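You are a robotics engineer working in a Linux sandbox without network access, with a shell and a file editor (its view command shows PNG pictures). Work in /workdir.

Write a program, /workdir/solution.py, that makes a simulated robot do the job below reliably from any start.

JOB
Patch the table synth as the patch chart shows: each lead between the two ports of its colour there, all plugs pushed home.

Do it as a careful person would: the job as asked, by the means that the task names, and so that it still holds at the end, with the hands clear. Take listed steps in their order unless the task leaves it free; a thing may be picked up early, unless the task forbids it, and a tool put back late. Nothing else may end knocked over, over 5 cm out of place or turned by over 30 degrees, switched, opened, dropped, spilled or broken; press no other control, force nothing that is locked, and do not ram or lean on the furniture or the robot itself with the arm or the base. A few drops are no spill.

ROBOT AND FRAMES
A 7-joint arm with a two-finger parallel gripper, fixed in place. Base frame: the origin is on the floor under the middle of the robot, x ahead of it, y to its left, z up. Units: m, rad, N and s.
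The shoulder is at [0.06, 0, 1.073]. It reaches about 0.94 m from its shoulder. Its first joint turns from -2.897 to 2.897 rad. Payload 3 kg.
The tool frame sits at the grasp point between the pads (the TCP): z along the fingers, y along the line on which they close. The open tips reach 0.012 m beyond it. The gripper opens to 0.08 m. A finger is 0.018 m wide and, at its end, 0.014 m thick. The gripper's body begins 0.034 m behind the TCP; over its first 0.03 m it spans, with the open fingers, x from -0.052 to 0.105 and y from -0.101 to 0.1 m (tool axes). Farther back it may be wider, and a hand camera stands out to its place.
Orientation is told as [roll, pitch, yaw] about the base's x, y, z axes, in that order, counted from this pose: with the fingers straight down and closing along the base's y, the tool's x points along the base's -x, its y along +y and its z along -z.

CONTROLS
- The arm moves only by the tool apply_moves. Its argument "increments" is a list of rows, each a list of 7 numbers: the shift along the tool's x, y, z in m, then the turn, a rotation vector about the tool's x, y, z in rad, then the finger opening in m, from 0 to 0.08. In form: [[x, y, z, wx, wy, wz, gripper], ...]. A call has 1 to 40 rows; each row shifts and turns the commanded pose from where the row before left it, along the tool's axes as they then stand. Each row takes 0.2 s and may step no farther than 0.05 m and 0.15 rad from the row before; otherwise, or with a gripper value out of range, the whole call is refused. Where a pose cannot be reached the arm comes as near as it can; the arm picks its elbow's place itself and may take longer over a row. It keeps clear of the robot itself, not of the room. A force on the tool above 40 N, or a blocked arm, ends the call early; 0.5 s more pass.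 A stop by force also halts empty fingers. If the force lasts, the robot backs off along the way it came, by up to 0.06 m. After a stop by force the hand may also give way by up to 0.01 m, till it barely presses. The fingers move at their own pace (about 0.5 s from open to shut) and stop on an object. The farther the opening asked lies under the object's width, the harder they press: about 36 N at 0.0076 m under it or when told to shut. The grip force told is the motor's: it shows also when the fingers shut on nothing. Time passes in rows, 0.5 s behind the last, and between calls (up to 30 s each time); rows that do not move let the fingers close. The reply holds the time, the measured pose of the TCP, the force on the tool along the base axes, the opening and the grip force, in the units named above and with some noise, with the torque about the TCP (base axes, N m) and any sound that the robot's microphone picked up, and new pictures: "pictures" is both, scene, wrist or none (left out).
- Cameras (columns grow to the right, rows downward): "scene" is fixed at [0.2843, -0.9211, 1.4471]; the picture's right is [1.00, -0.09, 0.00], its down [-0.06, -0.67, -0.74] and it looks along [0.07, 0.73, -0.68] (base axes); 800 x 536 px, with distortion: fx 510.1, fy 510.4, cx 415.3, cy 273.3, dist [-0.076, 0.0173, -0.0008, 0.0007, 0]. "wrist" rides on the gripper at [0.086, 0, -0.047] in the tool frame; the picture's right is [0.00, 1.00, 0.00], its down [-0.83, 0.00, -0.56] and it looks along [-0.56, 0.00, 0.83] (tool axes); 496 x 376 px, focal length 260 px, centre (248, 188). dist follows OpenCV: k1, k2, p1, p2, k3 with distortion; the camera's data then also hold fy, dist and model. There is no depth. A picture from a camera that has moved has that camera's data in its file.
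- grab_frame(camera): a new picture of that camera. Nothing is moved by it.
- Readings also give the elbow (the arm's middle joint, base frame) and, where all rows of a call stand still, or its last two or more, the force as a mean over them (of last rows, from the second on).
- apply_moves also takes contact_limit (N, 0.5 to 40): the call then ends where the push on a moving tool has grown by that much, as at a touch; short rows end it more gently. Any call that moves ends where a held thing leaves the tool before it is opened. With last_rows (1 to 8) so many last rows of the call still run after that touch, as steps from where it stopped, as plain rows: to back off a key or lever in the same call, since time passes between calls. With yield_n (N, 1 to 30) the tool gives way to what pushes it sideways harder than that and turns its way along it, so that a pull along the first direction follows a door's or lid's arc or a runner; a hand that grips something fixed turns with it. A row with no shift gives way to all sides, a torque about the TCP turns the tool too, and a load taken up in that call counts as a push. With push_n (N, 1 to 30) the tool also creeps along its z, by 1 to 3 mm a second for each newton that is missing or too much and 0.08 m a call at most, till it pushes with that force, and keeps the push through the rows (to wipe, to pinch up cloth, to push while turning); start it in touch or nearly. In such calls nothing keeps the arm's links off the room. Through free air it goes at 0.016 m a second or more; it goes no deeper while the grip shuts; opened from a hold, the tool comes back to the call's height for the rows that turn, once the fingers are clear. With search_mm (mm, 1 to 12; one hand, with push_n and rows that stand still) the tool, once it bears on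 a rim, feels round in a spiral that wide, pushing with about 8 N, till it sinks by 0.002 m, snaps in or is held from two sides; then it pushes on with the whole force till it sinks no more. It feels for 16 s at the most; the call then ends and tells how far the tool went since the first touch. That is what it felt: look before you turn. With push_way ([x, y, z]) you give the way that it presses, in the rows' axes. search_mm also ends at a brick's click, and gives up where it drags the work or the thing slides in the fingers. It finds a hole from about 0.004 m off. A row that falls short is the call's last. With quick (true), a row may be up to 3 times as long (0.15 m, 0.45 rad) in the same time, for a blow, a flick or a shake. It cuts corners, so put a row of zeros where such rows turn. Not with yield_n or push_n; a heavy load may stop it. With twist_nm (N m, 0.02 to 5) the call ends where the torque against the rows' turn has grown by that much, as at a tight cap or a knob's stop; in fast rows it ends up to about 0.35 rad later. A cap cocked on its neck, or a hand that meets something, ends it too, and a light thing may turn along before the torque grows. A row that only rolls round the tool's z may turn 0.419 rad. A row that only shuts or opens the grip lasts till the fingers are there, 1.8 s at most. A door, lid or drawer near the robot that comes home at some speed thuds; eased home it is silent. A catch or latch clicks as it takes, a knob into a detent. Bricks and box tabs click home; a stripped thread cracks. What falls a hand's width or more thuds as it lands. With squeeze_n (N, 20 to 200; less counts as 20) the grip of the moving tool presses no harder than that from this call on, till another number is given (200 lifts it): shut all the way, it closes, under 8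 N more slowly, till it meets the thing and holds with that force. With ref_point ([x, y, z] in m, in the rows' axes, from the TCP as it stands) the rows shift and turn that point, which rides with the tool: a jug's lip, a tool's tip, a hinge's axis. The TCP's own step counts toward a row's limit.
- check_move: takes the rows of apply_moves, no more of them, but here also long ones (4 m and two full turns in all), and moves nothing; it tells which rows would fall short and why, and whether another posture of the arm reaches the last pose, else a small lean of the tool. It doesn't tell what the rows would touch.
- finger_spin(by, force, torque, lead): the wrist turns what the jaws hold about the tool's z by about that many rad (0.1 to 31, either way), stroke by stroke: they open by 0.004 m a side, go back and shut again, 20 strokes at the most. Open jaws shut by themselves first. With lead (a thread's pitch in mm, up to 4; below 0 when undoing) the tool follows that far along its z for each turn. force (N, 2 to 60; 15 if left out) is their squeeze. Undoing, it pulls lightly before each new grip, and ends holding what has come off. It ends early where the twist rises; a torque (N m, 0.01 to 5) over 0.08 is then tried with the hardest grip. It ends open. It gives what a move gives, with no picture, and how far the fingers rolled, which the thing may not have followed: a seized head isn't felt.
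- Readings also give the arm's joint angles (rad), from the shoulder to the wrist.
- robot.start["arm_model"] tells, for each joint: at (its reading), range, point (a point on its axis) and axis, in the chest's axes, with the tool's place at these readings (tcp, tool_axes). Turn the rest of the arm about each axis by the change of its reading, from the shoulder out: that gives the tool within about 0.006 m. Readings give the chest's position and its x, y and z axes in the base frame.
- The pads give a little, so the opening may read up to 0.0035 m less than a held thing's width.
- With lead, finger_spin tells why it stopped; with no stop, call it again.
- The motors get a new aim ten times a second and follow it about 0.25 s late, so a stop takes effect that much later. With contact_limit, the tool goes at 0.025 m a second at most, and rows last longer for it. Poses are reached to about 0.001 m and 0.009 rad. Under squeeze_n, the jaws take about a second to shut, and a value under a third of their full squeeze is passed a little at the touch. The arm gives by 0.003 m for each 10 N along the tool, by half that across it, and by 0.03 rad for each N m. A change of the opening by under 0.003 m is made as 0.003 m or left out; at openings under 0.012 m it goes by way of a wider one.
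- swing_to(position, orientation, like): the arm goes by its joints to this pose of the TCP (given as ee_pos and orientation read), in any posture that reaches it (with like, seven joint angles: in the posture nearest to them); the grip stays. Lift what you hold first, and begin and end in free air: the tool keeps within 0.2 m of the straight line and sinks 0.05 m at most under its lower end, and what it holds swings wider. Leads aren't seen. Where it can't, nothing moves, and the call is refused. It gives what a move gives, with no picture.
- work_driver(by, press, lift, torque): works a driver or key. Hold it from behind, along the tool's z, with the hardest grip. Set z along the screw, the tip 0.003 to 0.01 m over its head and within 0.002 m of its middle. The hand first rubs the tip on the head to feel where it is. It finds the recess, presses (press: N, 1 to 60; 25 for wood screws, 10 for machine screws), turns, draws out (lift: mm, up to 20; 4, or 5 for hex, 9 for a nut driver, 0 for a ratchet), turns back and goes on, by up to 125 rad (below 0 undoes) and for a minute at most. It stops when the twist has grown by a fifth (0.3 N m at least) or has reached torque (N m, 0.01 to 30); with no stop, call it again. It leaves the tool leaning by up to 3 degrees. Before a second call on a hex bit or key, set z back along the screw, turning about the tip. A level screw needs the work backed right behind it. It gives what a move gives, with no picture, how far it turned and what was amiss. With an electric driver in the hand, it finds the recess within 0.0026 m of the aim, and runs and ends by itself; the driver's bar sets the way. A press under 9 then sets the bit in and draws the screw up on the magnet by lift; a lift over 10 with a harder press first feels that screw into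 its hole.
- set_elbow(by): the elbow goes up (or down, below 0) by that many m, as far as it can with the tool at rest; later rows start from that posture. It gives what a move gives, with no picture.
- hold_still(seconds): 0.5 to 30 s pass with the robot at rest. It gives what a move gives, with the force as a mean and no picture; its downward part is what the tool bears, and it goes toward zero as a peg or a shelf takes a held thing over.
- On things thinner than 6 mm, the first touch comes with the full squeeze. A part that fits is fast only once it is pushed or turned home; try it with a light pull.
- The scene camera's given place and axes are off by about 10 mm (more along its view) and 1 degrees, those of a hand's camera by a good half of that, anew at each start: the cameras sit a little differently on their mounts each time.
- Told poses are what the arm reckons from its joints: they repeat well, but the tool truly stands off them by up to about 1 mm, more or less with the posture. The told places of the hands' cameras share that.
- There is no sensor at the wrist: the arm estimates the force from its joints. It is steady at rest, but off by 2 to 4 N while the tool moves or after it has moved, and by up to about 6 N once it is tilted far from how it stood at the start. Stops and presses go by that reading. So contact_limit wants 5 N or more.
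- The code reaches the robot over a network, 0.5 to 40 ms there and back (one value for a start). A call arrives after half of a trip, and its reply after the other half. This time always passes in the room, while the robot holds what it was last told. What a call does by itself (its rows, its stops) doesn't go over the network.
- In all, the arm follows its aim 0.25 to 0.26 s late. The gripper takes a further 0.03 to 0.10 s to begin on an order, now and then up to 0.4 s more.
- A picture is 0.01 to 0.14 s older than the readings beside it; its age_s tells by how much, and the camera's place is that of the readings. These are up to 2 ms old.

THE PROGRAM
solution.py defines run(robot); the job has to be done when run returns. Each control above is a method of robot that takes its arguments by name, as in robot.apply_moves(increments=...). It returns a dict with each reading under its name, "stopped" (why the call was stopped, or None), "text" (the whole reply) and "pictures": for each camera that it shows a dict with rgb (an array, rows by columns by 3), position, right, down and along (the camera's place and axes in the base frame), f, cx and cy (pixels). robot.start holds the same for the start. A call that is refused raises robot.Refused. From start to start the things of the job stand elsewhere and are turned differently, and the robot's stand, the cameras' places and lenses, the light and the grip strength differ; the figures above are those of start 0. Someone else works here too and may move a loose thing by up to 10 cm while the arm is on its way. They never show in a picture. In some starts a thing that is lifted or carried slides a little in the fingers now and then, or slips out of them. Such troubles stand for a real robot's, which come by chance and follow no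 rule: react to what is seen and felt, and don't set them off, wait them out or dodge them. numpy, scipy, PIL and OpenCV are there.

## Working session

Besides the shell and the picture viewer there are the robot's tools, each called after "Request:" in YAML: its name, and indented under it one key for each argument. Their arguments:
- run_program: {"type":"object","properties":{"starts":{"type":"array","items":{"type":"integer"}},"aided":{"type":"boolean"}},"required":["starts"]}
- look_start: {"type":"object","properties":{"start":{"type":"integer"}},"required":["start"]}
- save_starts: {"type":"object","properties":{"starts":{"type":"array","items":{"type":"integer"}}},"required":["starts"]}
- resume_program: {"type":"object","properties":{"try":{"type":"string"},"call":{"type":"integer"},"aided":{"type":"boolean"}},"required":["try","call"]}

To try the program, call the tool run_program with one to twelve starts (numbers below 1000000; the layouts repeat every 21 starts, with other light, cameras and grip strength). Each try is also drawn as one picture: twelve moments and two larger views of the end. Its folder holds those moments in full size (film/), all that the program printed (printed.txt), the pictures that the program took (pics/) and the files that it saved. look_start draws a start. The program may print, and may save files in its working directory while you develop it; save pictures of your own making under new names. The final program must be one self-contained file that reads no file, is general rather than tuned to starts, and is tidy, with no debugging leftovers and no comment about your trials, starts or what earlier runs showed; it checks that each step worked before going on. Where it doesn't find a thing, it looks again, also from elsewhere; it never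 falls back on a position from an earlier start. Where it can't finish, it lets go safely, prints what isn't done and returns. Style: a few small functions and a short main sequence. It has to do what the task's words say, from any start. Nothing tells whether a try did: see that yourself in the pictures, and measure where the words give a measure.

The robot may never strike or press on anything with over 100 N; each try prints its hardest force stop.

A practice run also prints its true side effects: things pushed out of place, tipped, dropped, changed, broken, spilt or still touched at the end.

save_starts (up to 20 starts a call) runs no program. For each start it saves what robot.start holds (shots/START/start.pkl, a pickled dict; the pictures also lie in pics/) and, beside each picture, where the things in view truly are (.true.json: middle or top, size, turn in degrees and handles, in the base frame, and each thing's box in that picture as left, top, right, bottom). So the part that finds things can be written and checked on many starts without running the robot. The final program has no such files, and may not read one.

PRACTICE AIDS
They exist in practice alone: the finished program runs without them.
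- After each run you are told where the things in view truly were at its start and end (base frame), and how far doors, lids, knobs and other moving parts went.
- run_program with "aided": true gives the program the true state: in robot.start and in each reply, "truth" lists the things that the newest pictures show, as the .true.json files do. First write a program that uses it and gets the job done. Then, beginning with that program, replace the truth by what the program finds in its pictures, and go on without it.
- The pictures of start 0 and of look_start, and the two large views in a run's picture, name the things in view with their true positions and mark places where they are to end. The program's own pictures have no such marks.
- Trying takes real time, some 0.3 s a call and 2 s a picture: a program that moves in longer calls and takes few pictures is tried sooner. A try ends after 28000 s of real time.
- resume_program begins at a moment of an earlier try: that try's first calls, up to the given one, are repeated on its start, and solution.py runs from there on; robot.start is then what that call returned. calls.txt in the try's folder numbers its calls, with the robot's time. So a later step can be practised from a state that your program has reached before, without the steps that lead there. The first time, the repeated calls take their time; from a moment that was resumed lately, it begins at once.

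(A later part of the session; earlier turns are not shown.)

```bash
cd /workdir && sed -n 850,1355p solution.py
```

```text
        return self.panel.yaw + side * np.pi / 2

    def survey(self, spot, yaw, distance=0.3, stands=((-0.06, 0.55), (0.06, 0.55))):
        """Views of a place on the table, from stands given as a shift sideways and a pitch."""
        self.arm.opening, views = OPEN, []
        for aside, pitch in stands:
            target = np.r_[spot[:2], self.table] + aside * heading(yaw + np.pi / 2)
            pose = looking(target, distance, easy_yaw(yaw, spot), pitch)
            while self.clearance(pose, OPEN) < 0.025:
                pose = within_reach(raised(pose, 0.02))
            self.travel(pose, 0.15)
            views.append(self.arm.look())
        return views

    def sights(self, colour, views):
        return [(view, likeness(view.rgb, self.white, colour)) for view in views]

    def may_lie(self, colour, point):
        """Whether a loose plug of this lead can be at this point."""
        gaps = {port: length(point - self.hole(port) - 0.017 * UP) for port in self.seated}
        reach = dict.fromkeys(self.patch[colour], CORD_LENGTH + 0.05)
        return (self.distance(point) > 0 and point[2] > self.table - 0.005 and length(point - self.panel.origin) < 0.55
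                and all(0.02 < gap < reach.get(port, 1) for port, gap in gaps.items()))

    def loose_plugs(self, colour, views):
        found = [fit for fit in find_plugs(self.sights(colour, views), self.table) if self.may_lie(colour, fit[1][:3])]
        return [(score, plug) for score, plug in found[:len(self.free_ports(colour))] if score > 0.75 * found[0][0]]

    def find_leads(self, colours):
        """Looks at the table on both sides of the synth and notes where these leads' loose plugs lie."""
        found = {colour: [] for colour in colours}
        for side in (1, -1):
            views = self.survey(self.panel.out([0.03, side * 0.26, 0]), self.outward(side), 0.36)
            for colour in colours:
                found[colour] = max(found[colour], self.loose_plugs(colour, views),
                                    key=lambda fits: sum(score - 0.4 for score, _ in fits))
        self.loose.update({colour: [plug for _, plug in found[colour]] for colour in colours})

    def free_ports(self, colour):
        return [port for port in self.patch[colour] if port not in self.seated]

    # ---- taking hold

    def clutter(self, views):
        """A function that tells how much of the loose leads shows where the fingers would come down."""
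        colours = [colour for colour in self.patch if colour != "white" or self.free_ports(colour)]
        shown = [(view, np.max([likeness(view.rgb, self.white, colour) for colour in colours], 0)) for view in views]

        def under(pose, opening):
            across = both(*opening / 2 + np.linspace(0.001, 0.015, 7))
            tips = np.array(list(product(np.linspace(-0.009, 0.009, 7), across, [0.005])))
            return np.min([view.sample(like, tool(pose).out(tips)[None]) for view, like in shown], 0).mean()
        return under

    def best_grasp(self, grasps, views, crowded):
        """The reachable one of (cost, pose, opening, ...) that costs least, counting clutter and lack of room."""
        under, rated = self.clutter(views), []
        for cost, pose, opening, *rest in sorted(grasps, key=lambda grasp: grasp[0]):
            if len(rated) > 9 and cost > rated[9][0]:
                break
            shifted = [(under(other, opening) + 5 * abs(aside), other) for aside in (0, -0.0025, 0.0025)
                       for other in [pose + np.r_[aside * tool(pose).axes[:, 1], 0, 0, 0]]]
            crowding, pose = min(shifted, key=lambda choice: choice[0])
            room = self.clearance(pose, opening)
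            cost += 14 * crowding + ramp(room, 0.014, 0.004)
            cost += sum(2 * ramp(length((pose - other)[:3]), 0.02, 0) for other in self.missed)
            cost += 4 * ramp(abs(pose[5] - easy_yaw(pose[5], pose[:3])), 0.25, 0.65)
            cost += 2 * ramp(abs(stretch(pose) - 0.475), 0.2, 0.245)
            if room > 0.004 and crowding < crowded:
                rated = sorted(rated + [(cost, pose, opening, *rest)], key=lambda grasp: grasp[0])
        for _, pose, *rest in rated[:16]:
            if self.arm.reaches(*self.route(pose)):
                return pose, *rest
        raise Awkward("there is no room for the fingers")

    def locate(self, colour):
        """Looks at the lead's loose plugs, where they were last and else anywhere, till it finds a way to take one."""
        for again in (False, True):
            if again or not self.loose[colour]:
                self.find_leads([colour])
            for last in self.loose[colour]:
                views = self.survey(last[:3], last[3] + np.pi)
                plugs = [plug for _, plug in self.loose_plugs(colour, views)]
                with suppress(Awkward):
                    return self.best_grasp(plug_grasps(plugs), views, 0.13)
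        raise Awkward("no plug lies free")

    def take(self, pose, sink=0.0015, gap=0.001):
        """Lowers the fingers to the pose and on as far as they may sink, and shuts them gently a gap higher."""
        arm = self.arm
        if not arm.arrived(raised(pose, 0.08), 0.04):
            self.travel(within_reach(raised(pose, 0.08)))
        self.missed.append(pose)
        arm.settle(raised(pose, 0.08))
        if arm.feel(raised(pose, 0.008), 8):
            arm.feel(raised(pose, -sink), 7, 0.001)
        if arm.pose[2] - pose[2] > 0.005:
            raise Awkward("something lies in the fingers' way")
        arm.lift_off(gap)
        arm.grip(SHUT, squeeze_n=20)

    def pick(self, colour):
        """Looks closely at a plug and takes it by its barrel; gives how it lies in the tool frame."""
        arm = self.arm
        pose, _, aimed, _ = self.locate(colour)
        arm.opening = 0.05
        self.travel(within_reach(raised(pose, 0.13) + np.r_[tool(pose).axes[:2, 1] * 0.05, 0, 0, 0, 0]))
        views = [arm.look()]
        arm.go(within_reach(raised(pose, 0.08)))
        views.append(arm.look())
        near = [plug for _, plug in self.loose_plugs(colour, views) if length(plug[:2] - aimed[:2]) < 0.02]
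        if not near:
            raise Trouble("a plug is no longer where it was")
        pose, arm.opening, _, held = self.best_grasp(plug_grasps(near), views, 0.087)
        self.take(pose)
        if arm.reading["gripper_width"] > PLUG_GRIP[1]:
            arm.grip(EASED)
            raise Awkward("a cord lies against a plug")
        arm.rise(0.04, step=0.01)
        if not arm.holds_plug():
            raise Trouble("the fingers missed a plug")
        self.missed.pop()
        return held

    # ---- turning it upright

    def arc(self, x, side, point, way):
        """Poses that swing the hand over the pin's tip while that rests on an end wall, at this x of the panel."""
        inward, facing = -side * self.panel.axes[:, 1], np.sign(way[0])
        dip = np.arctan2(way[2], abs(way[0]))
        first, spot = np.clip(0.4, dip, dip + 0.25), self.panel.out([x, side * END_WALL, -0.012])
        poses = []
        for done in np.linspace(0, 1, 9):
            angle = first + (np.pi / 2 - first) * done
            place = spot - inward * (PIN_RADIUS * np.sin(angle) + TO_TIP * np.cos(angle)) + UP * TO_TIP * np.sin(angle)
            held = point * [1 - done, 0, 1] - [CREEP * facing * done, 0, 0]
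            poses.append(placing(held, place, bearing(-facing * inward), facing * (dip - first) * (1 - done)))
        return [poses[0] - np.r_[0.007 * inward, 0, 0, 0]] + poses

    def meet_wall(self, side, point, way):
        """Lowers the held plug in front of a free stretch of an end wall; gives the arc that turns it there."""
        here, rated = self.panel.into(self.arm.pose[:3]), []
        for x in np.arange(-0.055, 0.12, 0.007):
            poses = self.arc(x, side, point, way)
            room = min(self.distance(tool(pose).out(HAND)).min() for pose in poses[:6:2])
            if room > 0.004:
                cost = abs(x - here[0]) + 0.3 * ramp(room, 0.022, 0.004) + 0.2 * ramp(stretch(poses[-1]), 0.28, 0.21)
                rated.append((cost, x, poses))
        while rated and self.arm.holds_plug():
            _, x, poses = min(rated)
            self.travel(raised(poses[0], 0.07))
            if self.arm.feel(poses[0], 8):
                return poses
            rated = [rating for rating in rated if abs(rating[1] - x) > 0.03]
        raise Trouble("there is no room to turn a plug")

    def stand_up(self, point, way, slant):
        """Turns the held plug upright, leaving the fingers at this slant to it; gives where its tip should be."""
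        arm, side = self.arm, self.side_of(self.arm.pose)
        poses = np.array(self.meet_wall(side, point, way))
        poses[:, 4] += np.linspace(0, slant, len(poses))
        arm.settle(poses[0])
        arm.go(*poses[1:], step=0.004)
        if not arm.arrived(poses[-1], 0.006):
            raise Trouble("a plug was not turned upright")
        arm.go(arm.pose + np.r_[side * 0.003 * self.panel.axes[:, 1], 0, 0, 0], raised(arm.pose, 0.03), step=0.01)
        arm.grip(SHUT, squeeze_n=200)
        if not arm.holds_plug():
            raise Trouble("a plug slipped out")
        return np.array([-CREEP * np.sign(way[0]), 0, point[2] + TO_TIP])

    # ---- plugging it in

    def slant_at(self, port):
        """How far the hand leans away from the robot at this port, so that the elbow stays off its stop."""
        return 0.22 * (length((self.hole(port) - SHOULDER)[:2]) < 0.317)

    def yaw_at(self, port, wanted):
        facing = bearing(self.hole(port) - SHOULDER)
        if self.slant_at(port):
            return facing + np.clip(wrap(wanted - facing), -0.4, 0.4)
        return easy_yaw(wanted, self.hole(port))

    def hover(self, port, pose):
        self.arm.set_slant(self.slant_at(port))
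        self.travel(pose)
        if self.slant_at(port):
            self.arm.swing(pose[:3])

    def measure_tip(self, port, tip, yaw):
        """Finds the pin's tip in the tool frame: its z by a touch beside the port, its line of sight in pictures."""
        arm, shots = self.arm, []
        toward_robot = np.copysign(0.012, np.sin(yaw - bearing(self.hole(port) - SHOULDER)))

        def beside(height):
            return placing(tip + [0, toward_robot, 0], self.hole(port) + height * UP, yaw)

        def look():
            shots.append((arm.look(), tool(arm.pose)))
            return self.check_panel(shots[-1][0])

        self.hover(port, beside(0.1))
        if not look():
            raise Trouble("the ports are not where they were")
        arm.go(beside(0.016), step=0.012)
        if arm.feel(beside(-0.018), step=0.004) or self.depth(tip) > 0.011:
            raise Trouble("a plug does not stand in the fingers")
        tip = np.array([tip[0], 0, arm.pose[2] - self.panel.origin[2]])
        for height in (0.045, 0.016):
            arm.go(beside(height), step=0.012)
            look()
        eye = shots[-1][1].into(shots[-1][0].camera.origin)
        bulge = 0.9 * PIN_RADIUS * (length(eye - tip) / (eye - tip)[0] - 1)       # of the round end, seen from above
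        clearness, y, end = find_pin(shots, tip[0], tip[2] + bulge)
        ray = np.array([tip[0], y, end - bulge]) - eye
        found = eye + ray * (tip[2] - eye[2]) / ray[2]
        if not arm.holds_plug() or abs(found[0] - tip[0]) > 0.0135 and clearness > 0.3:
            raise Trouble("a plug does not stand in the fingers")
        return found if clearness > 0.3 else tip

    def sweep(self, port, tip, yaw, radius):
        """Leads the pin round the port just over the panel, so that no cord stays under the plug's shoulder."""
        offsets = [*(radius * heading(np.linspace(0.5, 2.5, 9) * np.pi)), np.zeros(3)]
        self.arm.go(*(placing(tip + offset, self.hole(port) + 0.0025 * UP, yaw) for offset in offsets), step=0.01)

    def depth(self, tip):
        return self.panel.origin[2] - tool(self.arm.pose).out(tip)[2]

    def let_go(self):
        self.arm.grip(EASED)
        self.arm.rise(0.06)
        self.come_free()

    def check_hold(self):
        if not self.arm.holds_plug() and not self.arm.snapped:
            self.let_go()
            raise Trouble("a plug slipped out at its port")

    def enter(self, port, tip, yaw, pitch):
        """Sets the pin into the port, feeling round it where the first try meets the panel; tells whether it is in."""
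        arm = self.arm
        for aside in [(0, 0), (0.0025, 0), (-0.0025, 0), (0, 0.002), (0, -0.002)]:
            arm.settle(placing(tip + [*aside, 0], self.hole(port) + 0.006 * UP, yaw, pitch))
            arm.rise(-0.024, step=0.004, contact_limit=6)
            self.check_hold()
            if self.depth(tip) < 0.004:
                arm.press(10)
            if self.depth(tip) > 0.004:
                return True
            arm.rise(0.01)

    def work_in(self, port, tip):
        """Works the pin half way down its port, rocking it where it wedges."""
        arm, hole = self.arm, self.hole(port)
        roll, pitch, yaw = arm.pose[3:]
        leans = [(0.08, 0), (-0.08, 0), (0.17, 0), (-0.17, 0), (0, 0.05), (0, -0.05), (0, 0)]
        while arm.holds_plug() and leans and self.depth(tip) < 0.015:
            if not arm.press(14) and arm.holds_plug():
                arm.press(14, placing(tool(arm.pose).into(hole), hole, yaw, *np.add((pitch, roll), leans.pop(0))))

    def twist(self, port, force):
        """Turns the plug to and fro in its port under a push (or pull), which then meets less friction."""
        hole, (roll, pitch, yaw) = self.hole(port), self.arm.pose[3:]
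        held = tool(self.arm.pose).into(hole)
        self.arm.press(force, *(placing(held, hole, yaw + by, pitch, roll) for by in (0.26, -0.26, 0.26, -0.26, 0)))

    def may_push(self, tip):
        """Whether the plug is part way in and resists as it should there; one that heels over in the fingers won't."""
        deepest = 0.035 if self.arm.reading["force"][2] > 7 else 0.029
        return self.arm.holds_plug() and 0.012 < self.depth(tip) < min(deepest, tip[2] - 0.022)

    def push_home(self, port, tip):
        """Pushes the plug down, only a little harder than it resists, till it snaps in; twists it where it sticks."""
        arm, twists = self.arm, 0
        self.work_in(port, tip)
        while not arm.snapped and twists < 3 and self.may_push(tip):
            before = self.depth(tip)
            arm.press(np.clip(arm.reading["force"][2] + 19, 19, 29))
            if not arm.snapped and self.depth(tip) - before < 0.0025:
                self.twist(port, 28)
                twists += 1
        if arm.snapped and arm.reading["force"][2] < 18 and self.may_push(tip):
            arm.press(np.clip(arm.reading["force"][2] + 12, 12, 24))
        arm.ease()
        self.check_hold()

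    def pull_out(self, port, tip):
        """Twists a plug out, too gently to lift the synth; tells whether it came, and else pushes it back."""
        for _ in range(10):
            self.twist(port, -9)
            self.check_hold()
            if self.depth(tip) < 0.003:
                return True
        self.push_home(port, tip)

    def seat(self, port, tip):
        """Pushes an entered plug home and lets go; tells whether it stays, as it is drawn out if it does not snap."""
        self.push_home(port, tip)
        if self.arm.snapped or not self.pull_out(port, tip):
            self.seated.add(port)
            self.let_go()
        return port in self.seated

    def plug_in(self, port, expected):
        """Brings the upright plug to its port and plugs it in, in a few tries if need be."""
        self.arm.snapped, yaw = False, self.yaw_at(port, self.arm.pose[5])
        for radius in (0.011, 0.02, 0.026, 0.026):
            tip = self.measure_tip(port, expected, yaw)
            self.sweep(port, tip, yaw, radius)
            pitch = np.clip((expected[0] - tip[0]) / tip[2], -0.15, 0.15)
            if self.enter(port, tip, yaw, pitch) and self.seat(port, tip):
                return
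        raise Trouble("a plug does not go home")

    def retake(self, port):
        """Feels for a plug that stands part way in its port and finishes it; tells whether there was one."""
        arm, hole, tip = self.arm, self.hole(port), np.array([0, 0, 0.056])
        point, under = hole + (self.proud.pop(port) - 0.028) * UP, self.clutter(self.survey(hole, self.panel.yaw))
        yaws = bearing(hole - SHOULDER) + RANDOM.uniform(-1.4, 1.4, 8)
        poses = [placing(tip, point, self.yaw_at(port, yaw)) for yaw in yaws]
        pose = min(poses, key=lambda pose: sum(under(raised(pose, by), 0.03) for by in np.arange(0, 0.07, 0.005)))
        arm.snapped, arm.opening = False, 0.03
        self.hover(port, raised(pose, 0.13))
        arm.settle(raised(pose, 0.05))
        arm.feel(pose, 8)
        arm.grip(SHUT, squeeze_n=200)
        if arm.reading["gripper_width"] < 0.005:
            self.let_go()
            return False
        if not self.seat(port, tip):
            self.plug_in(port, tip)
        return True

    # ---- laying leads on the table

    def side_of(self, point):
        return np.sign(self.panel.into(point[:3])[1])

    def landing(self, ports, side, skip=None):
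        """A rating, a port and the freest place within a cord's reach of it to lay a plug that comes from this side."""
        others = np.array([plug[:3] - heading(plug[3]) * back for colour, plugs in self.loose.items() if colour != skip
                           for plug in plugs for back in np.arange(-0.05, 0.2, 0.01)] + [np.zeros(3)])
        rated = []
        for port, to, aside in product(ports, (1, -1), np.linspace(-0.6, 0.6, 19)):
            way, lanes = heading(self.outward(to) + aside), np.r_[self.lanes[self.lanes[:, 1] * to > 0, 0], -0.02, 0.08]
            spot = np.r_[self.hole(port)[:2], self.table] + LAID_OUT * way
            (x, y, _), radius = self.panel.into(spot), length((spot - SHOULDER)[:2])
            room = length(others[:, None] - spot - np.linspace(-0.03, 0.09, 7)[:, None] * way).min()
            faults = [0.1 * abs(x - lanes.mean()), 2 * max(lanes.min() + 0.08 - x, x - lanes.max(), 0),
                      0.5 * max(to * y - END_WALL - 0.16, 0),                               # off the known table top
                      0.3 * max(radius - 0.66, 0.38 - radius, 0), max(radius - 0.71, 0),    # hard to reach
                      max(0.11 - self.distance(spot + 0.03 * UP), 0),                       # no room for the hand
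                      0.015 * (to != side)]                                                 # across the synth
            rated.append((min(room, 0.08) - sum(faults), port, spot))
        return max(rated, key=lambda rating: rating[0])

    def laying(self, port, spot, hang, yaw, pitch=0.0):
        """Poses that lift a plug whose tip hangs so far under the fingers and lay it on the spot, tail to the port."""
        start, way = self.arm.pose, heading(bearing(spot - self.hole(port)))
        foot, side = spot + 0.065 * way, self.side_of(start)
        beside = side == self.side_of(spot) and abs(self.panel.into(start[:3])[1]) > END_WALL
        top = np.r_[start[:2], self.table + hang + (0.06 if beside else 0.19)]
        top += heading(self.outward(side)) * 0.1 * (hang == CORD_LENGTH)
        points = [*np.linspace(top, np.r_[foot[:2], top[2]], 4), foot + (hang + 0.03) * UP]
        points += [foot + 0.96 * hang * (UP * np.cos(angle) - way * np.sin(angle)) for angle in np.linspace(0.1, 1, 6)]
        shares = ramp(np.arange(len(points)), 0, 3)
        yaws = start[5] + shares * (hanging(foot, yaw)[5] - start[5])
        return [pose for pose in map(hanging, points, yaws, shares * pitch) if self.clearance(pose, EASED) > 0.005]

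    def lay_out(self, colour, port, spot):
        """Lets the held lead's other plug down on the spot, with its tail toward the port for the held one."""
        arm, yaw = self.arm, bearing(spot - self.hole(port))
        poses = self.laying(port, spot, CORD_LENGTH, yaw)
        self.loose[colour] = [np.r_[spot, yaw, 0]]
        if not (arm.carry(*poses[:1], step=0.03, contact_limit=12) and arm.carry(*poses[1:5], step=0.03)
                and arm.go(*poses[5:6], step=0.006) and arm.go(*poses[6:], step=0.02)):
            raise Trouble("a lead caught or slipped out")

    def put_down(self, colour, hang=0.065):
        """Lays the plug that is in or under the fingers on a free place, never pulling its cord taut, and lets go."""
        arm, side, tugs = self.arm, self.side_of(self.arm.pose), 0
        if arm.opening == SHUT and arm.reading["gripper_width"] > 0.001:
            ports = [port for port in self.patch[colour] if port in self.seated] or [(1, 1) if side > 0 else (4, 1)]
            _, port, spot = self.landing(ports, side)
            outward = bearing(spot - self.hole(port))
            self.loose[colour] = [np.r_[spot, outward, 0]]
            anchor = self.hole(port) + 0.06 * UP
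            slack = min(TETHER, CORD_LENGTH + 0.04 - hang) if port in self.seated else 1
            yaw, pitch = (outward + np.pi, 0.5) if arm.holds_plug() else (arm.pose[5], 0)
            for pose in self.laying(port, spot, hang, yaw, pitch):
                pose[:3] = anchor + (pose[:3] - anchor) * min(1, slack / length(pose[:3] - anchor))
                back = arm.pose - pose
                safe = tugs < 3 and self.clearance(pose, EASED) > 0.005
                if safe and not arm.carry(pose, step=0.005, contact_limit=10, squeeze_n=20):
                    arm.go(arm.pose + back * 0.012 / max(length(back[:3]), 0.04), step=0.01)
                    slack, tugs = length(arm.pose[:3] - anchor), tugs + 1
        arm.grip(0.04)
        self.come_free()

    def tow(self, colour):
        """Takes a lead by its cord, near a plug that cannot be grasped where it lies, and lays that plug elsewhere."""
        ends = [plug[:3] for plug in self.loose[colour]]
        holes = [self.hole(port) for port in self.patch[colour] if port in self.seated]
        middle = [*ends, *holes, self.panel.origin][0]
        views = self.survey(middle, self.outward(self.side_of(middle)), 0.33, ((-0.07, 0.6), (0.07, 0.6), (0, 0.15)))
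        parts = [plug[:3] + heading(*plug[3:]) * ahead
                 for plugs in self.loose.values() for plug in plugs for ahead in (-0.01, 0.01, 0.03)]
        sights = self.sights(colour, views)
        pieces = [piece for piece in find_cord(sights, middle, self.table)
                  if self.distance(piece[:3]) > 0 and all(length(piece[:3] - part) > 0.022 for part in parts)]
        ends = ends or sorted((piece[:3] for piece in pieces), key=lambda point: length(point - middle))[-1:]
        floors = [self.table + SYNTH_HEIGHT * (self.distance(np.r_[piece[:2], self.table]) < 0.015) for piece in pieces]
        pose, self.arm.opening, hang = self.best_grasp(cord_grasps(pieces, floors, ends, sights), views, 1)
        self.take(pose, 0.005, 0.0005)
        if self.arm.reading["gripper_width"] < 0.001:
            raise Trouble("the fingers missed a cord")
        self.put_down(colour, hang)

    # ---- one plug after the other

    def readiness(self, colour):
        """Rates a lead that is under way highest, and the others by the room that their second plug would find."""
        if self.proud.keys() & self.patch[colour]:
            return 2
        if len(self.free_ports(colour)) == 1:
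            return 1
        if not self.loose[colour]:
            return -1
        return self.landing(self.patch[colour], self.side_of(self.loose[colour][0]), colour)[0]

    def patch_plug(self, colour):
        self.arm.unwind()
        ports = self.free_ports(colour)
        if not any(self.retake(port) for port in ports if port in self.proud):
            held = self.pick(colour)
            _, port, spot = self.landing(ports, self.side_of(self.arm.pose), colour)
            tip = self.stand_up(*held, self.slant_at(port))
            if len(ports) == 2:
                self.lay_out(colour, port, spot)
            self.plug_in(port, tip)
        if len(ports) == 1:
            self.loose[colour] = []

    def recover(self, colour):
        """Frees the hand, and makes sure of where the synth and the plugs are."""
        self.put_down(colour)
        self.track_synth()
        self.check_ports()
        self.find_leads(list(filter(self.free_ports, self.patch)))

    def attempt(self, step, *colour):
        """Runs a step; gives its trouble, if there was any."""
        try:
            step(*colour)
        except (Trouble, self.arm.robot.Refused) as trouble:
            print(*colour, trouble, sep=": ")
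            return trouble

    def look_round(self):
        self.find_synth()
        self.read_chart()
        self.find_leads(self.patch)
        self.lanes = self.panel.into(np.reshape([plug[:3] for plugs in self.loose.values() for plug in plugs], (-1, 3)))

    def next_lead(self, failures):
        waiting = [colour for colour in self.patch if self.free_ports(colour) and failures[colour] < 6]
        return max(waiting, key=lambda colour: self.readiness(colour) - 0.1 * failures[colour], default=None)

    def patch_leads(self):
        """Goes through the leads; an awkward one waits till the others have made room, and is then towed free."""
        failures = dict.fromkeys(self.patch, 0)
        while colour := self.next_lead(failures):
            trouble = self.attempt(self.patch_plug, colour)
            if trouble:
                failures[colour] += 1
                self.attempt(self.recover, colour)
            if isinstance(trouble, Awkward) and (failures[colour] > 1 or self.next_lead(failures) == colour):
                self.attempt(self.tow, colour)
                self.attempt(self.recover, colour)

    def inspect(self):
        self.track_synth()
        self.check_ports()
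        self.check_seats()

    def missing(self):
        if self.chart is None:
            return ["every lead"]
        return [f"{colour} at column {port[0] + 1}, row {port[1] + 1}"
                for colour in self.patch for port in self.free_ports(colour)]

    def withdraw(self):
        self.arm.grip(OPEN)
        self.arm.go(within_reach(np.r_[self.arm.pose[:2], 1.1, 0, 0, self.arm.pose[5]]))


def run(robot):
    job = Job(robot)
    with suppress(Snared):
        lost = job.attempt(job.look_round) and job.attempt(job.look_round)
        for _ in range(3):
            if job.missing() and not lost:
                job.patch_leads()
                job.attempt(job.inspect)
        job.attempt(job.withdraw)
    print("Not done: " + "; ".join(job.missing()) if job.missing() else "All plugs are home.")
```

Request:
run_program:
  starts: [1053,1063,1065,1070,1056,1055,1064,1066,1050,1062,1068,1059]
  aided: false

```text
start 1053: the program ran to its end; ended at 1864 s after 753 calls; force stops 1, the hardest at 42 N; side effects: none; picture: runs/056_start1053/film.png
truly, at the start (base frame, m): red lead middle [0.484, 0.147, 0.733]; red plug middle [0.464, 0.026, 0.737], turned 15.0 degrees; red plug middle [0.5, 0.025, 0.737], turned 13.0 degrees; yellow lead middle [0.39, -0.546, 0.733]; yellow plug middle [0.331, -0.442, 0.737], turned 114.0 degrees; yellow plug middle [0.362, -0.424, 0.737], turned 31.0 degrees; orange lead middle [0.321, 0.148, 0.733]; orange plug middle [0.309, 0.026, 0.737], turned 172.0 degrees; orange plug middle [0.345, 0.028, 0.737], turned 141.0 degrees; purple lead middle [0.485, -0.613, 0.733]; purple plug middle [0.478, -0.49, 0.737], turned 164.0 degrees; purple plug middle [0.513, -0.494, 0.737], turned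 58.0 degrees; blue lead middle [0.607, 0.07, 0.733]; blue plug middle [0.55, -0.039, 0.737], turned -2.0 degrees; blue plug middle [0.584, -0.051, 0.737], turned 148.0 degrees; green lead middle [0.374, 0.145, 0.733]
truly, at the end (base frame, m): red lead middle [0.365, -0.094, 0.804]; red plug middle [0.424, -0.134, 0.781], turned -92.0 degrees; red plug middle [0.423, -0.086, 0.781], turned 6.0 degrees; yellow lead middle [0.442, -0.118, 0.813]; yellow plug middle [0.376, -0.135, 0.781], turned 45.0 degrees; yellow plug middle [0.424, -0.182, 0.781], turned 57.0 degrees; orange lead middle [0.368, -0.226, 0.819]; orange plug middle [0.328, -0.135, 0.781], turned 121.0 degrees; orange plug middle [0.424, -0.23, 0.781], turned 100.0 degrees; purple lead middle [0.423, -0.179, 0.812]; purple plug middle [0.375, -0.087, 0.781], turned 42.0 degrees; purple plug middle [0.377, -0.279, 0.781], turned 60.0 degrees; blue lead middle [0.42, -0.271, 0.825]; blue plug middle [0.376, -0.182, 0.781], turned 30.0 degrees; blue plug middle [0.425, -0.278, 0.781], turned 84.0 degrees; green lead middle [0.363, -0.318, 0.808]
red: a plug was not turned upright
All plugs are home.

start 1063: the program ran to its end; ended at 2169 s after 894 calls; force stops 1, the hardest at 40 N; side effects: none; picture: runs/056_start1063/film.png
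truly, at the start (base frame, m): red lead middle [0.476, 0.241, 0.735]; red plug middle [0.467, 0.12, 0.737], turned -178.0 degrees; red plug middle [0.501, 0.119, 0.737], turned -172.0 degrees; yellow lead middle [0.4, -0.49, 0.733]; yellow plug middle [0.322, -0.403, 0.737], turned 69.0 degrees; yellow plug middle [0.348, -0.374, 0.737], turned 45.0 degrees; orange lead middle [0.337, 0.275, 0.733]; orange plug middle [0.311, 0.155, 0.737], turned 165.0 degrees; orange plug middle [0.347, 0.153, 0.737], turned 141.0 degrees; purple lead middle [0.505, -0.516, 0.733]; purple plug middle [0.481, -0.395, 0.737], turned 175.0 degrees; purple plug middle [0.516, -0.393, 0.737], turned 52.0 degrees; blue lead middle [0.521, 0.231, 0.738]; blue plug middle [0.603, 0.139, 0.737], turned 38.0 degrees; blue plug middle [0.626, 0.184, 0.737], turned 71.0 degrees; green lead middle [0.406, 0.233, 0.733]
truly, at the end (base frame, m): red lead middle [0.38, 0.024, 0.804]; red plug middle [0.425, -0.042, 0.782], turned -71.0 degrees; red plug middle [0.418, 0.005, 0.781], turned -56.0 degrees; yellow lead middle [0.404, -0.133, 0.804]; yellow plug middle [0.377, -0.049, 0.781], turned -95.0 degrees; yellow plug middle [0.432, -0.09, 0.781], turned -92.0 degrees; orange lead middle [0.368, -0.134, 0.802]; orange plug middle [0.33, -0.057, 0.781], turned 133.0 degrees; orange plug middle [0.439, -0.137, 0.781], turned 89.0 degrees; purple lead middle [0.423, -0.095, 0.805]; purple plug middle [0.399, -0.192, 0.781], turned -66.0 degrees; purple plug middle [0.37, -0.002, 0.781], turned -69.0 degrees; blue lead middle [0.417, -0.154, 0.826]; blue plug middle [0.385, -0.097, 0.781], turned 130.0 degrees; blue plug middle [0.446, -0.184, 0.782], turned -93.0 degrees; green lead middle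 [0.458, -0.185, 0.805]
green: a plug does not stand in the fingers
blue: something lies in the fingers' way
blue: there is no room for the fingers
All plugs are home.

start 1065: the program ran to its end; ended at 2077 s after 857 calls; force stops 1, the hardest at 40 N; side effects: none; picture: runs/056_start1065/film.png
truly, at the start (base frame, m): red lead middle [0.47, 0.236, 0.733]; red plug middle [0.464, 0.114, 0.737], turned 21.0 degrees; red plug middle [0.499, 0.117, 0.737], turned 19.0 degrees; yellow lead middle [0.316, -0.537, 0.733]; yellow plug middle [0.327, -0.415, 0.737], turned 159.0 degrees; yellow plug middle [0.361, -0.423, 0.737], turned 36.0 degrees; orange lead middle [0.31, 0.24, 0.733]; orange plug middle [0.303, 0.118, 0.737], turned 174.0 degrees; orange plug middle [0.339, 0.121, 0.737], turned 150.0 degrees; purple lead middle [0.483, -0.482, 0.734]; purple plug middle [0.518, -0.365, 0.737], turned 155.0 degrees; purple plug middle [0.552, -0.38, 0.737], turned 155.0 degrees; blue lead middle [0.555, 0.234, 0.733]; blue plug middle [0.537, 0.112, 0.737], turned 12.0 degrees; blue plug middle [0.573, 0.112, 0.737], turned 170.0 degrees; green lead middle [0.405, 0.234, 0.733]
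truly, at the end (base frame, m): red lead middle [0.398, 0.0, 0.799]; red plug middle [0.441, -0.055, 0.781], turned -100.0 degrees; red plug middle [0.45, -0.008, 0.781], turned -58.0 degrees; yellow lead middle [0.438, -0.016, 0.811]; yellow plug middle [0.431, -0.102, 0.781], turned 136.0 degrees; yellow plug middle [0.393, -0.046, 0.781], turned 53.0 degrees; orange lead middle [0.43, -0.087, 0.808]; orange plug middle [0.422, -0.149, 0.781], turned -175.0 degrees; orange plug middle [0.346, -0.037, 0.781], turned -161.0 degrees; purple lead middle [0.429, -0.091, 0.812]; purple plug middle [0.366, -0.187, 0.781], turned 176.0 degrees; purple plug middle [0.403, 0.001, 0.781], turned 33.0 degrees; blue lead middle [0.447, -0.133, 0.805]; blue plug middle [0.413, -0.197, 0.781], turned -108.0 degrees; blue plug middle [0.384, -0.093, 0.781], turned -125.0 degrees; green lead middle [0.41, -0.231, 0.824]
orange: a plug does not stand in the fingers
white: a plug slipped out at its port
green: no plug lies free
All plugs are home.

start 1070: the program ran to its end; ended at 1693 s after 705 calls; force stops 0; side effects: none; picture: runs/056_start1070/film.png
truly, at the start (base frame, m): red lead middle [0.116, 0.622, 0.733]; red plug middle [0.192, 0.526, 0.737], turned 62.0 degrees; red plug middle [0.216, 0.552, 0.737], turned 61.0 degrees; yellow lead middle [0.511, -0.05, 0.733]; yellow plug middle [0.448, 0.055, 0.737], turned 23.0 degrees; yellow plug middle [0.481, 0.069, 0.737], turned 23.0 degrees; orange lead middle [0.021, 0.516, 0.733]; orange plug middle [0.087, 0.413, 0.737], turned -149.0 degrees; orange plug middle [0.115, 0.437, 0.737], turned -173.0 degrees; purple lead middle [0.742, 0.185, 0.733]; purple plug middle [0.621,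 0.207, 0.737], turned -117.0 degrees; purple plug middle [0.632, 0.241, 0.737], turned 121.0 degrees; blue lead middle [0.154, 0.675, 0.733]; blue plug middle [0.242, 0.59, 0.737], turned 71.0 degrees; blue plug middle [0.263, 0.619, 0.737], turned -139.0 degrees; green lead middle [0.086, 0.558, 0.733]
truly, at the end (base frame, m): red lead middle [0.355, 0.459, 0.799]; red plug middle [0.315, 0.432, 0.781], turned -107.0 degrees; red plug middle [0.337, 0.389, 0.781], turned -67.0 degrees; yellow lead middle [0.299, 0.409, 0.81]; yellow plug middle [0.36, 0.347, 0.781], turned 161.0 degrees; yellow plug middle [0.295, 0.367, 0.781], turned 129.0 degrees; orange lead middle [0.321, 0.375, 0.803]; orange plug middle [0.381, 0.305, 0.781], turned -71.0 degrees; orange plug middle [0.252, 0.345, 0.781], turned -64.0 degrees; purple lead middle [0.351, 0.338, 0.8]; purple plug middle [0.361, 0.24, 0.781], turned -17.0 degrees; purple plug middle [0.272, 0.41, 0.781], turned -59.0 degrees; blue lead middle [0.392, 0.329, 0.804]; blue plug middle [0.404, 0.262, 0.781], turned 152.0 degrees; blue plug middle [0.317, 0.325, 0.781], turned -164.0 degrees; green lead middle [0.422, 0.246, 0.827]
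All plugs are home.

start 1056: the program ran to its end; ended at 1768 s after 728 calls; force stops 0; side effects: none; picture: runs/056_start1056/film.png
truly, at the start (base frame, m): red lead middle [0.457, 0.108, 0.735]; red plug middle [0.468, -0.012, 0.737], turned -174.0 degrees; red plug middle [0.499, -0.009, 0.737], turned -167.0 degrees; yellow lead middle [0.318, -0.588, 0.733]; yellow plug middle [0.318, -0.465, 0.737], turned 164.0 degrees; yellow plug middle [0.353, -0.471, 0.737], turned 41.0 degrees; orange lead middle [0.365, 0.181, 0.734]; orange plug middle [0.309, 0.069, 0.737], turned 157.0 degrees; orange plug middle [0.344, 0.065, 0.737], turned 160.0 degrees; purple lead middle [0.456, -0.585, 0.734]; purple plug middle [0.5, -0.471, 0.737], turned 150.0 degrees; purple plug middle [0.533, -0.488, 0.737], turned 151.0 degrees; blue lead middle [0.544, 0.152, 0.733]; blue plug middle [0.558, 0.03, 0.737], turned 32.0 degrees; blue plug middle [0.593, 0.04, 0.737], turned -178.0 degrees; green lead middle [0.403, 0.135, 0.735]
truly, at the end (base frame, m): red lead middle [0.523, -0.099, 0.807]; red plug middle [0.486, -0.121, 0.781], turned -139.0 degrees; red plug middle [0.484, -0.169, 0.781], turned -91.0 degrees; yellow lead middle [0.447, -0.256, 0.827]; yellow plug middle [0.436, -0.166, 0.781], turned -103.0 degrees; yellow plug middle [0.481, -0.217, 0.781], turned -86.0 degrees; orange lead middle [0.398, -0.256, 0.811]; orange plug middle [0.388, -0.164, 0.782], turned 78.0 degrees; orange plug middle [0.478, -0.265, 0.781], turned 69.0 degrees; purple lead middle [0.47, -0.219, 0.807]; purple plug middle [0.438, -0.118, 0.781], turned 5.0 degrees; purple plug middle [0.428, -0.31, 0.781], turned -69.0 degrees; blue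 lead middle [0.503, -0.253, 0.82]; blue plug middle [0.433, -0.214, 0.781], turned -44.0 degrees; blue plug middle [0.476, -0.313, 0.781], turned 79.0 degrees; green lead middle [0.426, -0.359, 0.807]
red: there is no room for the fingers
All plugs are home.

start 1055: the program ran to its end; ended at 2070 s after 868 calls; force stops 1, the hardest at 40 N; side effects: none; picture: runs/056_start1055/film.png
truly, at the start (base frame, m): red lead middle [0.052, 0.727, 0.734]; red plug middle [0.111, 0.62, 0.737], turned 162.0 degrees; red plug middle [0.135, 0.639, 0.737], turned -86.0 degrees; yellow lead middle [0.483, 0.042, 0.733]; yellow plug middle [0.386, 0.118, 0.737], turned -145.0 degrees; yellow plug middle [0.413, 0.143, 0.737], turned 92.0 degrees; orange lead middle [-0.035, 0.592, 0.734]; orange plug middle [0.019, 0.481, 0.737], turned 35.0 degrees; orange plug middle [0.048, 0.502, 0.737], turned 36.0 degrees; purple lead middle [0.62, 0.193, 0.734]; purple plug middle [0.54, 0.29, 0.737], turned -145.0 degrees; purple plug middle [0.57, 0.302, 0.737], turned -147.0 degrees; blue lead middle [0.087, 0.734, 0.734]; blue plug middle [0.191, 0.667, 0.737], turned -117.0 degrees; blue plug middle [0.204, 0.7, 0.737], turned -114.0 degrees; green lead middle [-0.025, 0.634, 0.734]
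truly, at the end (base frame, m): red lead middle [0.234, 0.515, 0.805]; red plug middle [0.285, 0.466, 0.781], turned 81.0 degrees; red plug middle [0.248, 0.495, 0.781], turned -3.0 degrees; yellow lead middle [0.303, 0.492, 0.816]; yellow plug middle [0.256, 0.428, 0.781], turned -82.0 degrees; yellow plug middle [0.323, 0.436, 0.781], turned -12.0 degrees; orange lead middle [0.329, 0.355, 0.829]; orange plug middle [0.361, 0.406, 0.781], turned 161.0 degrees; orange plug middle [0.226, 0.39, 0.781], turned -60.0 degrees; purple lead middle [0.322, 0.427, 0.807]; purple plug middle [0.218, 0.457, 0.781], turned -1.0 degrees; purple plug middle [0.369, 0.339, 0.781], turned -28.0 degrees; blue lead middle [0.374, 0.335, 0.808]; blue plug middle [0.399, 0.377, 0.781], turned 138.0 degrees; blue plug middle [0.294, 0.398, 0.781], turned 162.0 degrees; green lead middle [0.405, 0.311, 0.803]
red: a lead caught or slipped out
green: no plug lies free
yellow: a plug does not stand in the fingers
All plugs are home.

start 1064: the program ran to its end; ended at 1639 s after 690 calls; force stops 1, the hardest at 40 N; side effects: none; picture: runs/056_start1064/film.png
truly, at the start (base frame, m): red lead middle [0.479, 0.152, 0.733]; red plug middle [0.458, 0.032, 0.737], turned 15.0 degrees; red plug middle [0.494, 0.03, 0.737], turned 13.0 degrees; yellow lead middle [0.376, -0.62, 0.733]; yellow plug middle [0.333, -0.505, 0.737], turned -179.0 degrees; yellow plug middle [0.368, -0.497, 0.737], turned 55.0 degrees; orange lead middle [0.282, 0.151, 0.733]; orange plug middle [0.302, 0.03, 0.737], turned -164.0 degrees; orange plug middle [0.337, 0.042, 0.737], turned -165.0 degrees; purple lead middle [0.54, -0.561, 0.736]; purple plug middle [0.533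, -0.438, 0.737], turned -175.0 degrees; purple plug middle [0.571, -0.447, 0.737], turned 162.0 degrees; blue lead middle [0.565, 0.134, 0.733]; blue plug middle [0.534, 0.015, 0.737], turned 10.0 degrees; blue plug middle [0.569, 0.011, 0.737], turned 160.0 degrees; green lead middle [0.422, 0.134, 0.733]
truly, at the end (base frame, m): red lead middle [0.461, -0.067, 0.81]; red plug middle [0.477, -0.135, 0.781], turned -70.0 degrees; red plug middle [0.475, -0.087, 0.781], turned -62.0 degrees; yellow lead middle [0.464, -0.098, 0.822]; yellow plug middle [0.478, -0.182, 0.781], turned 154.0 degrees; yellow plug middle [0.429, -0.136, 0.781], turned 79.0 degrees; orange lead middle [0.46, -0.167, 0.8]; orange plug middle [0.48, -0.231, 0.781], turned -112.0 degrees; orange plug middle [0.381, -0.138, 0.781], turned -118.0 degrees; purple lead middle [0.415, -0.203, 0.818]; purple plug middle [0.433, -0.28, 0.781], turned 107.0 degrees; purple plug middle [0.427, -0.088, 0.781], turned -154.0 degrees; blue lead middle [0.459, -0.172, 0.823]; blue plug middle [0.43, -0.184, 0.781], turned -83.0 degrees; blue plug middle [0.481, -0.278, 0.781], turned -61.0 degrees; green lead middle [0.447, -0.33, 0.812]
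All plugs are home.

start 1066: the program ran to its end; ended at 1957 s after 817 calls; force stops 0; side effects: none; picture: runs/056_start1066/film.png
truly, at the start (base frame, m): red lead middle [0.248, 0.501, 0.733]; red plug middle [0.319, 0.402, 0.737], turned 60.0 degrees; red plug middle [0.345, 0.427, 0.737], turned 58.0 degrees; yellow lead middle [0.695, -0.065, 0.734]; yellow plug middle [0.579, -0.035, 0.737], turned -113.0 degrees; yellow plug middle [0.586, -0.002, 0.737], turned -116.0 degrees; orange lead middle [0.118, 0.438, 0.733]; orange plug middle [0.179, 0.332, 0.737], turned -152.0 degrees; orange plug middle [0.207, 0.354, 0.737], turned -177.0 degrees; purple lead middle [0.816, -0.011, 0.733]; purple plug middle [0.718, 0.064, 0.737], turned -144.0 degrees; purple plug middle [0.744, 0.089, 0.737], turned 93.0 degrees; blue lead middle [0.33, 0.566, 0.733]; blue plug middle [0.41, 0.473, 0.737], turned 66.0 degrees; blue plug middle [0.434, 0.5, 0.737], turned -144.0 degrees; green lead middle [0.199, 0.453, 0.733]
truly, at the end (base frame, m): red lead middle [0.327, 0.25, 0.809]; red plug middle [0.404, 0.239, 0.781], turned -46.0 degrees; red plug middle [0.371, 0.275, 0.781], turned 2.0 degrees; yellow lead middle [0.424, 0.261, 0.818]; yellow plug middle [0.437, 0.204, 0.781], turned -86.0 degrees; yellow plug middle [0.369, 0.207, 0.781], turned 161.0 degrees; orange lead middle [0.425, 0.129, 0.81]; orange plug middle [0.334, 0.174, 0.781], turned 139.0 degrees; orange plug middle [0.469, 0.169, 0.781], turned 137.0 degrees; purple lead middle [0.432, 0.161, 0.849]; purple plug middle [0.336, 0.242, 0.781], turned 78.0 degrees; purple plug middle [0.467, 0.101, 0.781], turned -36.0 degrees; blue lead middle [0.475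, 0.196, 0.823]; blue plug middle [0.402, 0.172, 0.781], turned -1.0 degrees; blue plug middle [0.502, 0.134, 0.781], turned 132.0 degrees; green lead middle [0.523, 0.1, 0.817]
purple: the fingers missed a plug
yellow: a plug does not stand in the fingers
All plugs are home.

start 1050: the program ran to its end; ended at 1896 s after 800 calls; force stops 0; side effects: none; picture: runs/056_start1050/film.png
truly, at the start (base frame, m): red lead middle [0.458, 0.152, 0.733]; red plug middle [0.461, 0.03, 0.737], turned 19.0 degrees; red plug middle [0.497, 0.036, 0.737], turned 24.0 degrees; yellow lead middle [0.321, -0.586, 0.733]; yellow plug middle [0.312, -0.464, 0.737], turned 168.0 degrees; yellow plug middle [0.348, -0.466, 0.737], turned 45.0 degrees; orange lead middle [0.313, 0.221, 0.733]; orange plug middle [0.305, 0.098, 0.737], turned 174.0 degrees; orange plug middle [0.341, 0.101, 0.737], turned 150.0 degrees; purple lead middle [0.566, -0.544, 0.733]; purple plug middle [0.506, -0.437, 0.737], turned -167.0 degrees; purple plug middle [0.539, -0.424, 0.737], turned 70.0 degrees; blue lead middle [0.575, 0.206, 0.733]; blue plug middle [0.575, 0.083, 0.737], turned 25.0 degrees; blue plug middle [0.61, 0.088, 0.737], turned 175.0 degrees; green lead middle [0.414, 0.228, 0.735]
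truly, at the end (base frame, m): red lead middle [0.428, -0.058, 0.805]; red plug middle [0.47, -0.127, 0.781], turned -86.0 degrees; red plug middle [0.467, -0.079, 0.781], turned -45.0 degrees; yellow lead middle [0.444, -0.086, 0.829]; yellow plug middle [0.473, -0.175, 0.781], turned 135.0 degrees; yellow plug middle [0.422, -0.13, 0.781], turned 95.0 degrees; orange lead middle [0.456, -0.154, 0.796]; orange plug middle [0.476, -0.222, 0.781], turned -75.0 degrees; orange plug middle [0.374, -0.133, 0.781], turned -116.0 degrees; purple lead middle [0.458, -0.186, 0.798]; purple plug middle [0.431, -0.273, 0.781], turned -88.0 degrees; purple plug middle [0.419, -0.082, 0.781], turned -136.0 degrees; blue lead middle [0.497, -0.205, 0.809]; blue plug middle [0.425, -0.178, 0.781], turned 14.0 degrees; blue plug middle [0.479, -0.27, 0.781], turned 97.0 degrees; green lead middle [0.423, -0.326, 0.811]
blue: a plug does not stand in the fingers
All plugs are home.

start 1062: the program ran to its end; ended at 2182 s after 916 calls; force stops 1, the hardest at 69 N; side effects: none; picture: runs/056_start1062/film.png
truly, at the start (base frame, m): red lead middle [0.575, 0.493, 0.733]; red plug middle [0.561, 0.371, 0.737], turned 18.0 degrees; red plug middle [0.597, 0.372, 0.737], turned 16.0 degrees; yellow lead middle [0.42, -0.279, 0.733]; yellow plug middle [0.402, -0.157, 0.737], turned 172.0 degrees; yellow plug middle [0.437, -0.157, 0.737], turned 49.0 degrees; orange lead middle [0.45, 0.506, 0.733]; orange plug middle [0.406, 0.392, 0.737], turned 154.0 degrees; orange plug middle [0.441, 0.383, 0.737], turned 134.0 degrees; purple lead middle [0.61, -0.272, 0.733]; purple plug middle [0.6, -0.149, 0.737], turned 168.0 degrees; purple plug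 middle [0.636, -0.151, 0.737], turned 46.0 degrees; blue lead middle [0.7, 0.479, 0.733]; blue plug middle [0.697, 0.357, 0.737], turned 23.0 degrees; blue plug middle [0.732, 0.361, 0.737], turned 174.0 degrees; green lead middle [0.505, 0.484, 0.733]
truly, at the end (base frame, m): red lead middle [0.639, 0.225, 0.801]; red plug middle [0.593, 0.224, 0.781], turned -140.0 degrees; red plug middle [0.587, 0.177, 0.781], turned -91.0 degrees; yellow lead middle [0.567, 0.215, 0.812]; yellow plug middle [0.582, 0.129, 0.781], turned 153.0 degrees; yellow plug middle [0.539, 0.182, 0.781], turned 76.0 degrees; orange lead middle [0.518, 0.162, 0.833]; orange plug middle [0.492, 0.187, 0.781], turned -128.0 degrees; orange plug middle [0.576, 0.081, 0.781], turned 116.0 degrees; purple lead middle [0.572, 0.133, 0.808]; purple plug middle [0.545, 0.23, 0.781], turned -49.0 degrees; purple plug middle [0.523, 0.039, 0.781], turned -58.0 degrees; blue lead middle [0.6, 0.097, 0.804]; blue plug middle [0.571, 0.034, 0.781], turned 123.0 degrees; blue plug middle [0.534, 0.134, 0.781], turned 172.0 degrees; green lead middle [0.543, 0.0, 0.814]
purple: the arm was stopped on its way
purple: the arm was stopped on its way
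green: the arm was stopped on its way
green: a plug does not stand in the fingers
All plugs are home.

start 1068: the program ran to its end; ended at 1726 s after 733 calls; force stops 0; side effects: none; picture: runs/056_start1068/film.png
truly, at the start (base frame, m): red lead middle [0.478, 0.199, 0.733]; red plug middle [0.465, 0.077, 0.737], turned 18.0 degrees; red plug middle [0.501, 0.078, 0.737], turned 17.0 degrees; yellow lead middle [0.367, -0.542, 0.733]; yellow plug middle [0.327, -0.426, 0.737], turned -178.0 degrees; yellow plug middle [0.362, -0.419, 0.737], turned 59.0 degrees; orange lead middle [0.298, 0.221, 0.733]; orange plug middle [0.305, 0.099, 0.737], turned -179.0 degrees; orange plug middle [0.34, 0.106, 0.737], turned 157.0 degrees; purple lead middle [0.51, -0.573, 0.733]; purple plug middle [0.512, -0.45, 0.737], turned 163.0 degrees; purple plug middle [0.547, -0.456, 0.737], turned 40.0 degrees; blue lead middle [0.604, 0.209, 0.733]; blue plug middle [0.586, 0.087, 0.737], turned 16.0 degrees; blue plug middle [0.621, 0.087, 0.737], turned 166.0 degrees; green lead middle [0.397, 0.185, 0.733]
truly, at the end (base frame, m): red lead middle [0.475, -0.049, 0.8]; red plug middle [0.435, -0.066, 0.781], turned -121.0 degrees; red plug middle [0.446, -0.113, 0.781], turned -103.0 degrees; yellow lead middle [0.432, -0.078, 0.821]; yellow plug middle [0.458, -0.159, 0.781], turned 148.0 degrees; yellow plug middle [0.4, -0.124, 0.781], turned 89.0 degrees; orange lead middle [0.436, -0.148, 0.802]; orange plug middle [0.469, -0.206, 0.782], turned -174.0 degrees; orange plug middle [0.353, -0.135, 0.781], turned -106.0 degrees; purple lead middle [0.376, -0.202, 0.81]; purple plug middle [0.388, -0.077, 0.781], turned -74.0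 degrees; purple plug middle [0.434, -0.264, 0.781], turned -67.0 degrees; blue lead middle [0.452, -0.153, 0.821]; blue plug middle [0.411, -0.171, 0.781], turned -92.0 degrees; blue plug middle [0.481, -0.252, 0.781], turned -51.0 degrees; green lead middle [0.476, -0.306, 0.829]
red: a plug slipped out at its port
All plugs are home.

start 1059: the program ran to its end; ended at 1667 s after 691 calls; force stops 0; side effects: none; picture: runs/056_start1059/film.png
truly, at the start (base frame, m): red lead middle [0.589, 0.48, 0.733]; red plug middle [0.569, 0.359, 0.737], turned 15.0 degrees; red plug middle [0.605, 0.358, 0.737], turned 13.0 degrees; yellow lead middle [0.385, -0.255, 0.733]; yellow plug middle [0.409, -0.134, 0.737], turned -1.0 degrees; yellow plug middle [0.443, -0.146, 0.737], turned -8.0 degrees; orange lead middle [0.422, 0.48, 0.733]; orange plug middle [0.418, 0.358, 0.737], turned 176.0 degrees; orange plug middle [0.454, 0.362, 0.737], turned 152.0 degrees; purple lead middle [0.635, -0.222, 0.733]; purple plug middle [0.616, -0.101, 0.737], turned 173.0 degrees; purple plug middle [0.652, -0.101, 0.737], turned 50.0 degrees; blue lead middle [0.666, 0.503, 0.733]; blue plug middle [0.659, 0.38, 0.737], turned 22.0 degrees; blue plug middle [0.695, 0.383, 0.737], turned 172.0 degrees; green lead middle [0.53, 0.526, 0.733]
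truly, at the end (base frame, m): red lead middle [0.552, 0.261, 0.812]; red plug middle [0.593, 0.193, 0.781], turned -70.0 degrees; red plug middle [0.597, 0.241, 0.781], turned -34.0 degrees; yellow lead middle [0.562, 0.232, 0.831]; yellow plug middle [0.589, 0.145, 0.781], turned 159.0 degrees; yellow plug middle [0.545, 0.197, 0.781], turned 99.0 degrees; orange lead middle [0.541, 0.113, 0.812]; orange plug middle [0.498, 0.201, 0.781], turned 114.0 degrees; orange plug middle [0.585, 0.097, 0.781], turned 117.0 degrees; purple lead middle [0.586, 0.147, 0.809]; purple plug middle [0.549, 0.245, 0.781], turned -25.0 degrees; purple plug middle [0.534, 0.053, 0.781], turned -82.0 degrees; blue lead middle [0.611, 0.107, 0.815]; blue plug middle [0.581, 0.05, 0.781], turned 119.0 degrees; blue plug middle [0.541, 0.149, 0.781], turned 162.0 degrees; green lead middle [0.583, 0.018, 0.816]
All plugs are home.
```

```bash
cd /workdir && ls runs/056_start1062 runs/056_start1062/film | head -40; grep -n -i "stop" runs/056_start1062/calls.txt | head -60; cat dev/calls.py
```

```text
runs/056_start1062:
calls.txt
film
film.png
pics
printed.txt
solution.py

runs/056_start1062/film:
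00_0s.png
01_70s.png
02_130s.png
03_223s.png
04_313s.png
05_514s.png
06_718s.png
07_1048s.png
08_1224s.png
09_1519s.png
10_1778s.png
11_2182s.png
import sys
d,a,b=sys.argv[1],int(sys.argv[2]),int(sys.argv[3]); last=0; out=''
for l in open(d+'/calls.txt'):
    n,t,_,k=l.split()[:4]; n=int(n); t=float(t)
    if a<=n<=b:
        s={'grab_frame':f'[G{n}]','check_move':'C','swing_to':'SW'}.get(k,f'{t-last:.1f}')
        out+=s+' '
        if len(out)>150: print(out, f' (t={t})'); out=''
    last=t
print(out)
```

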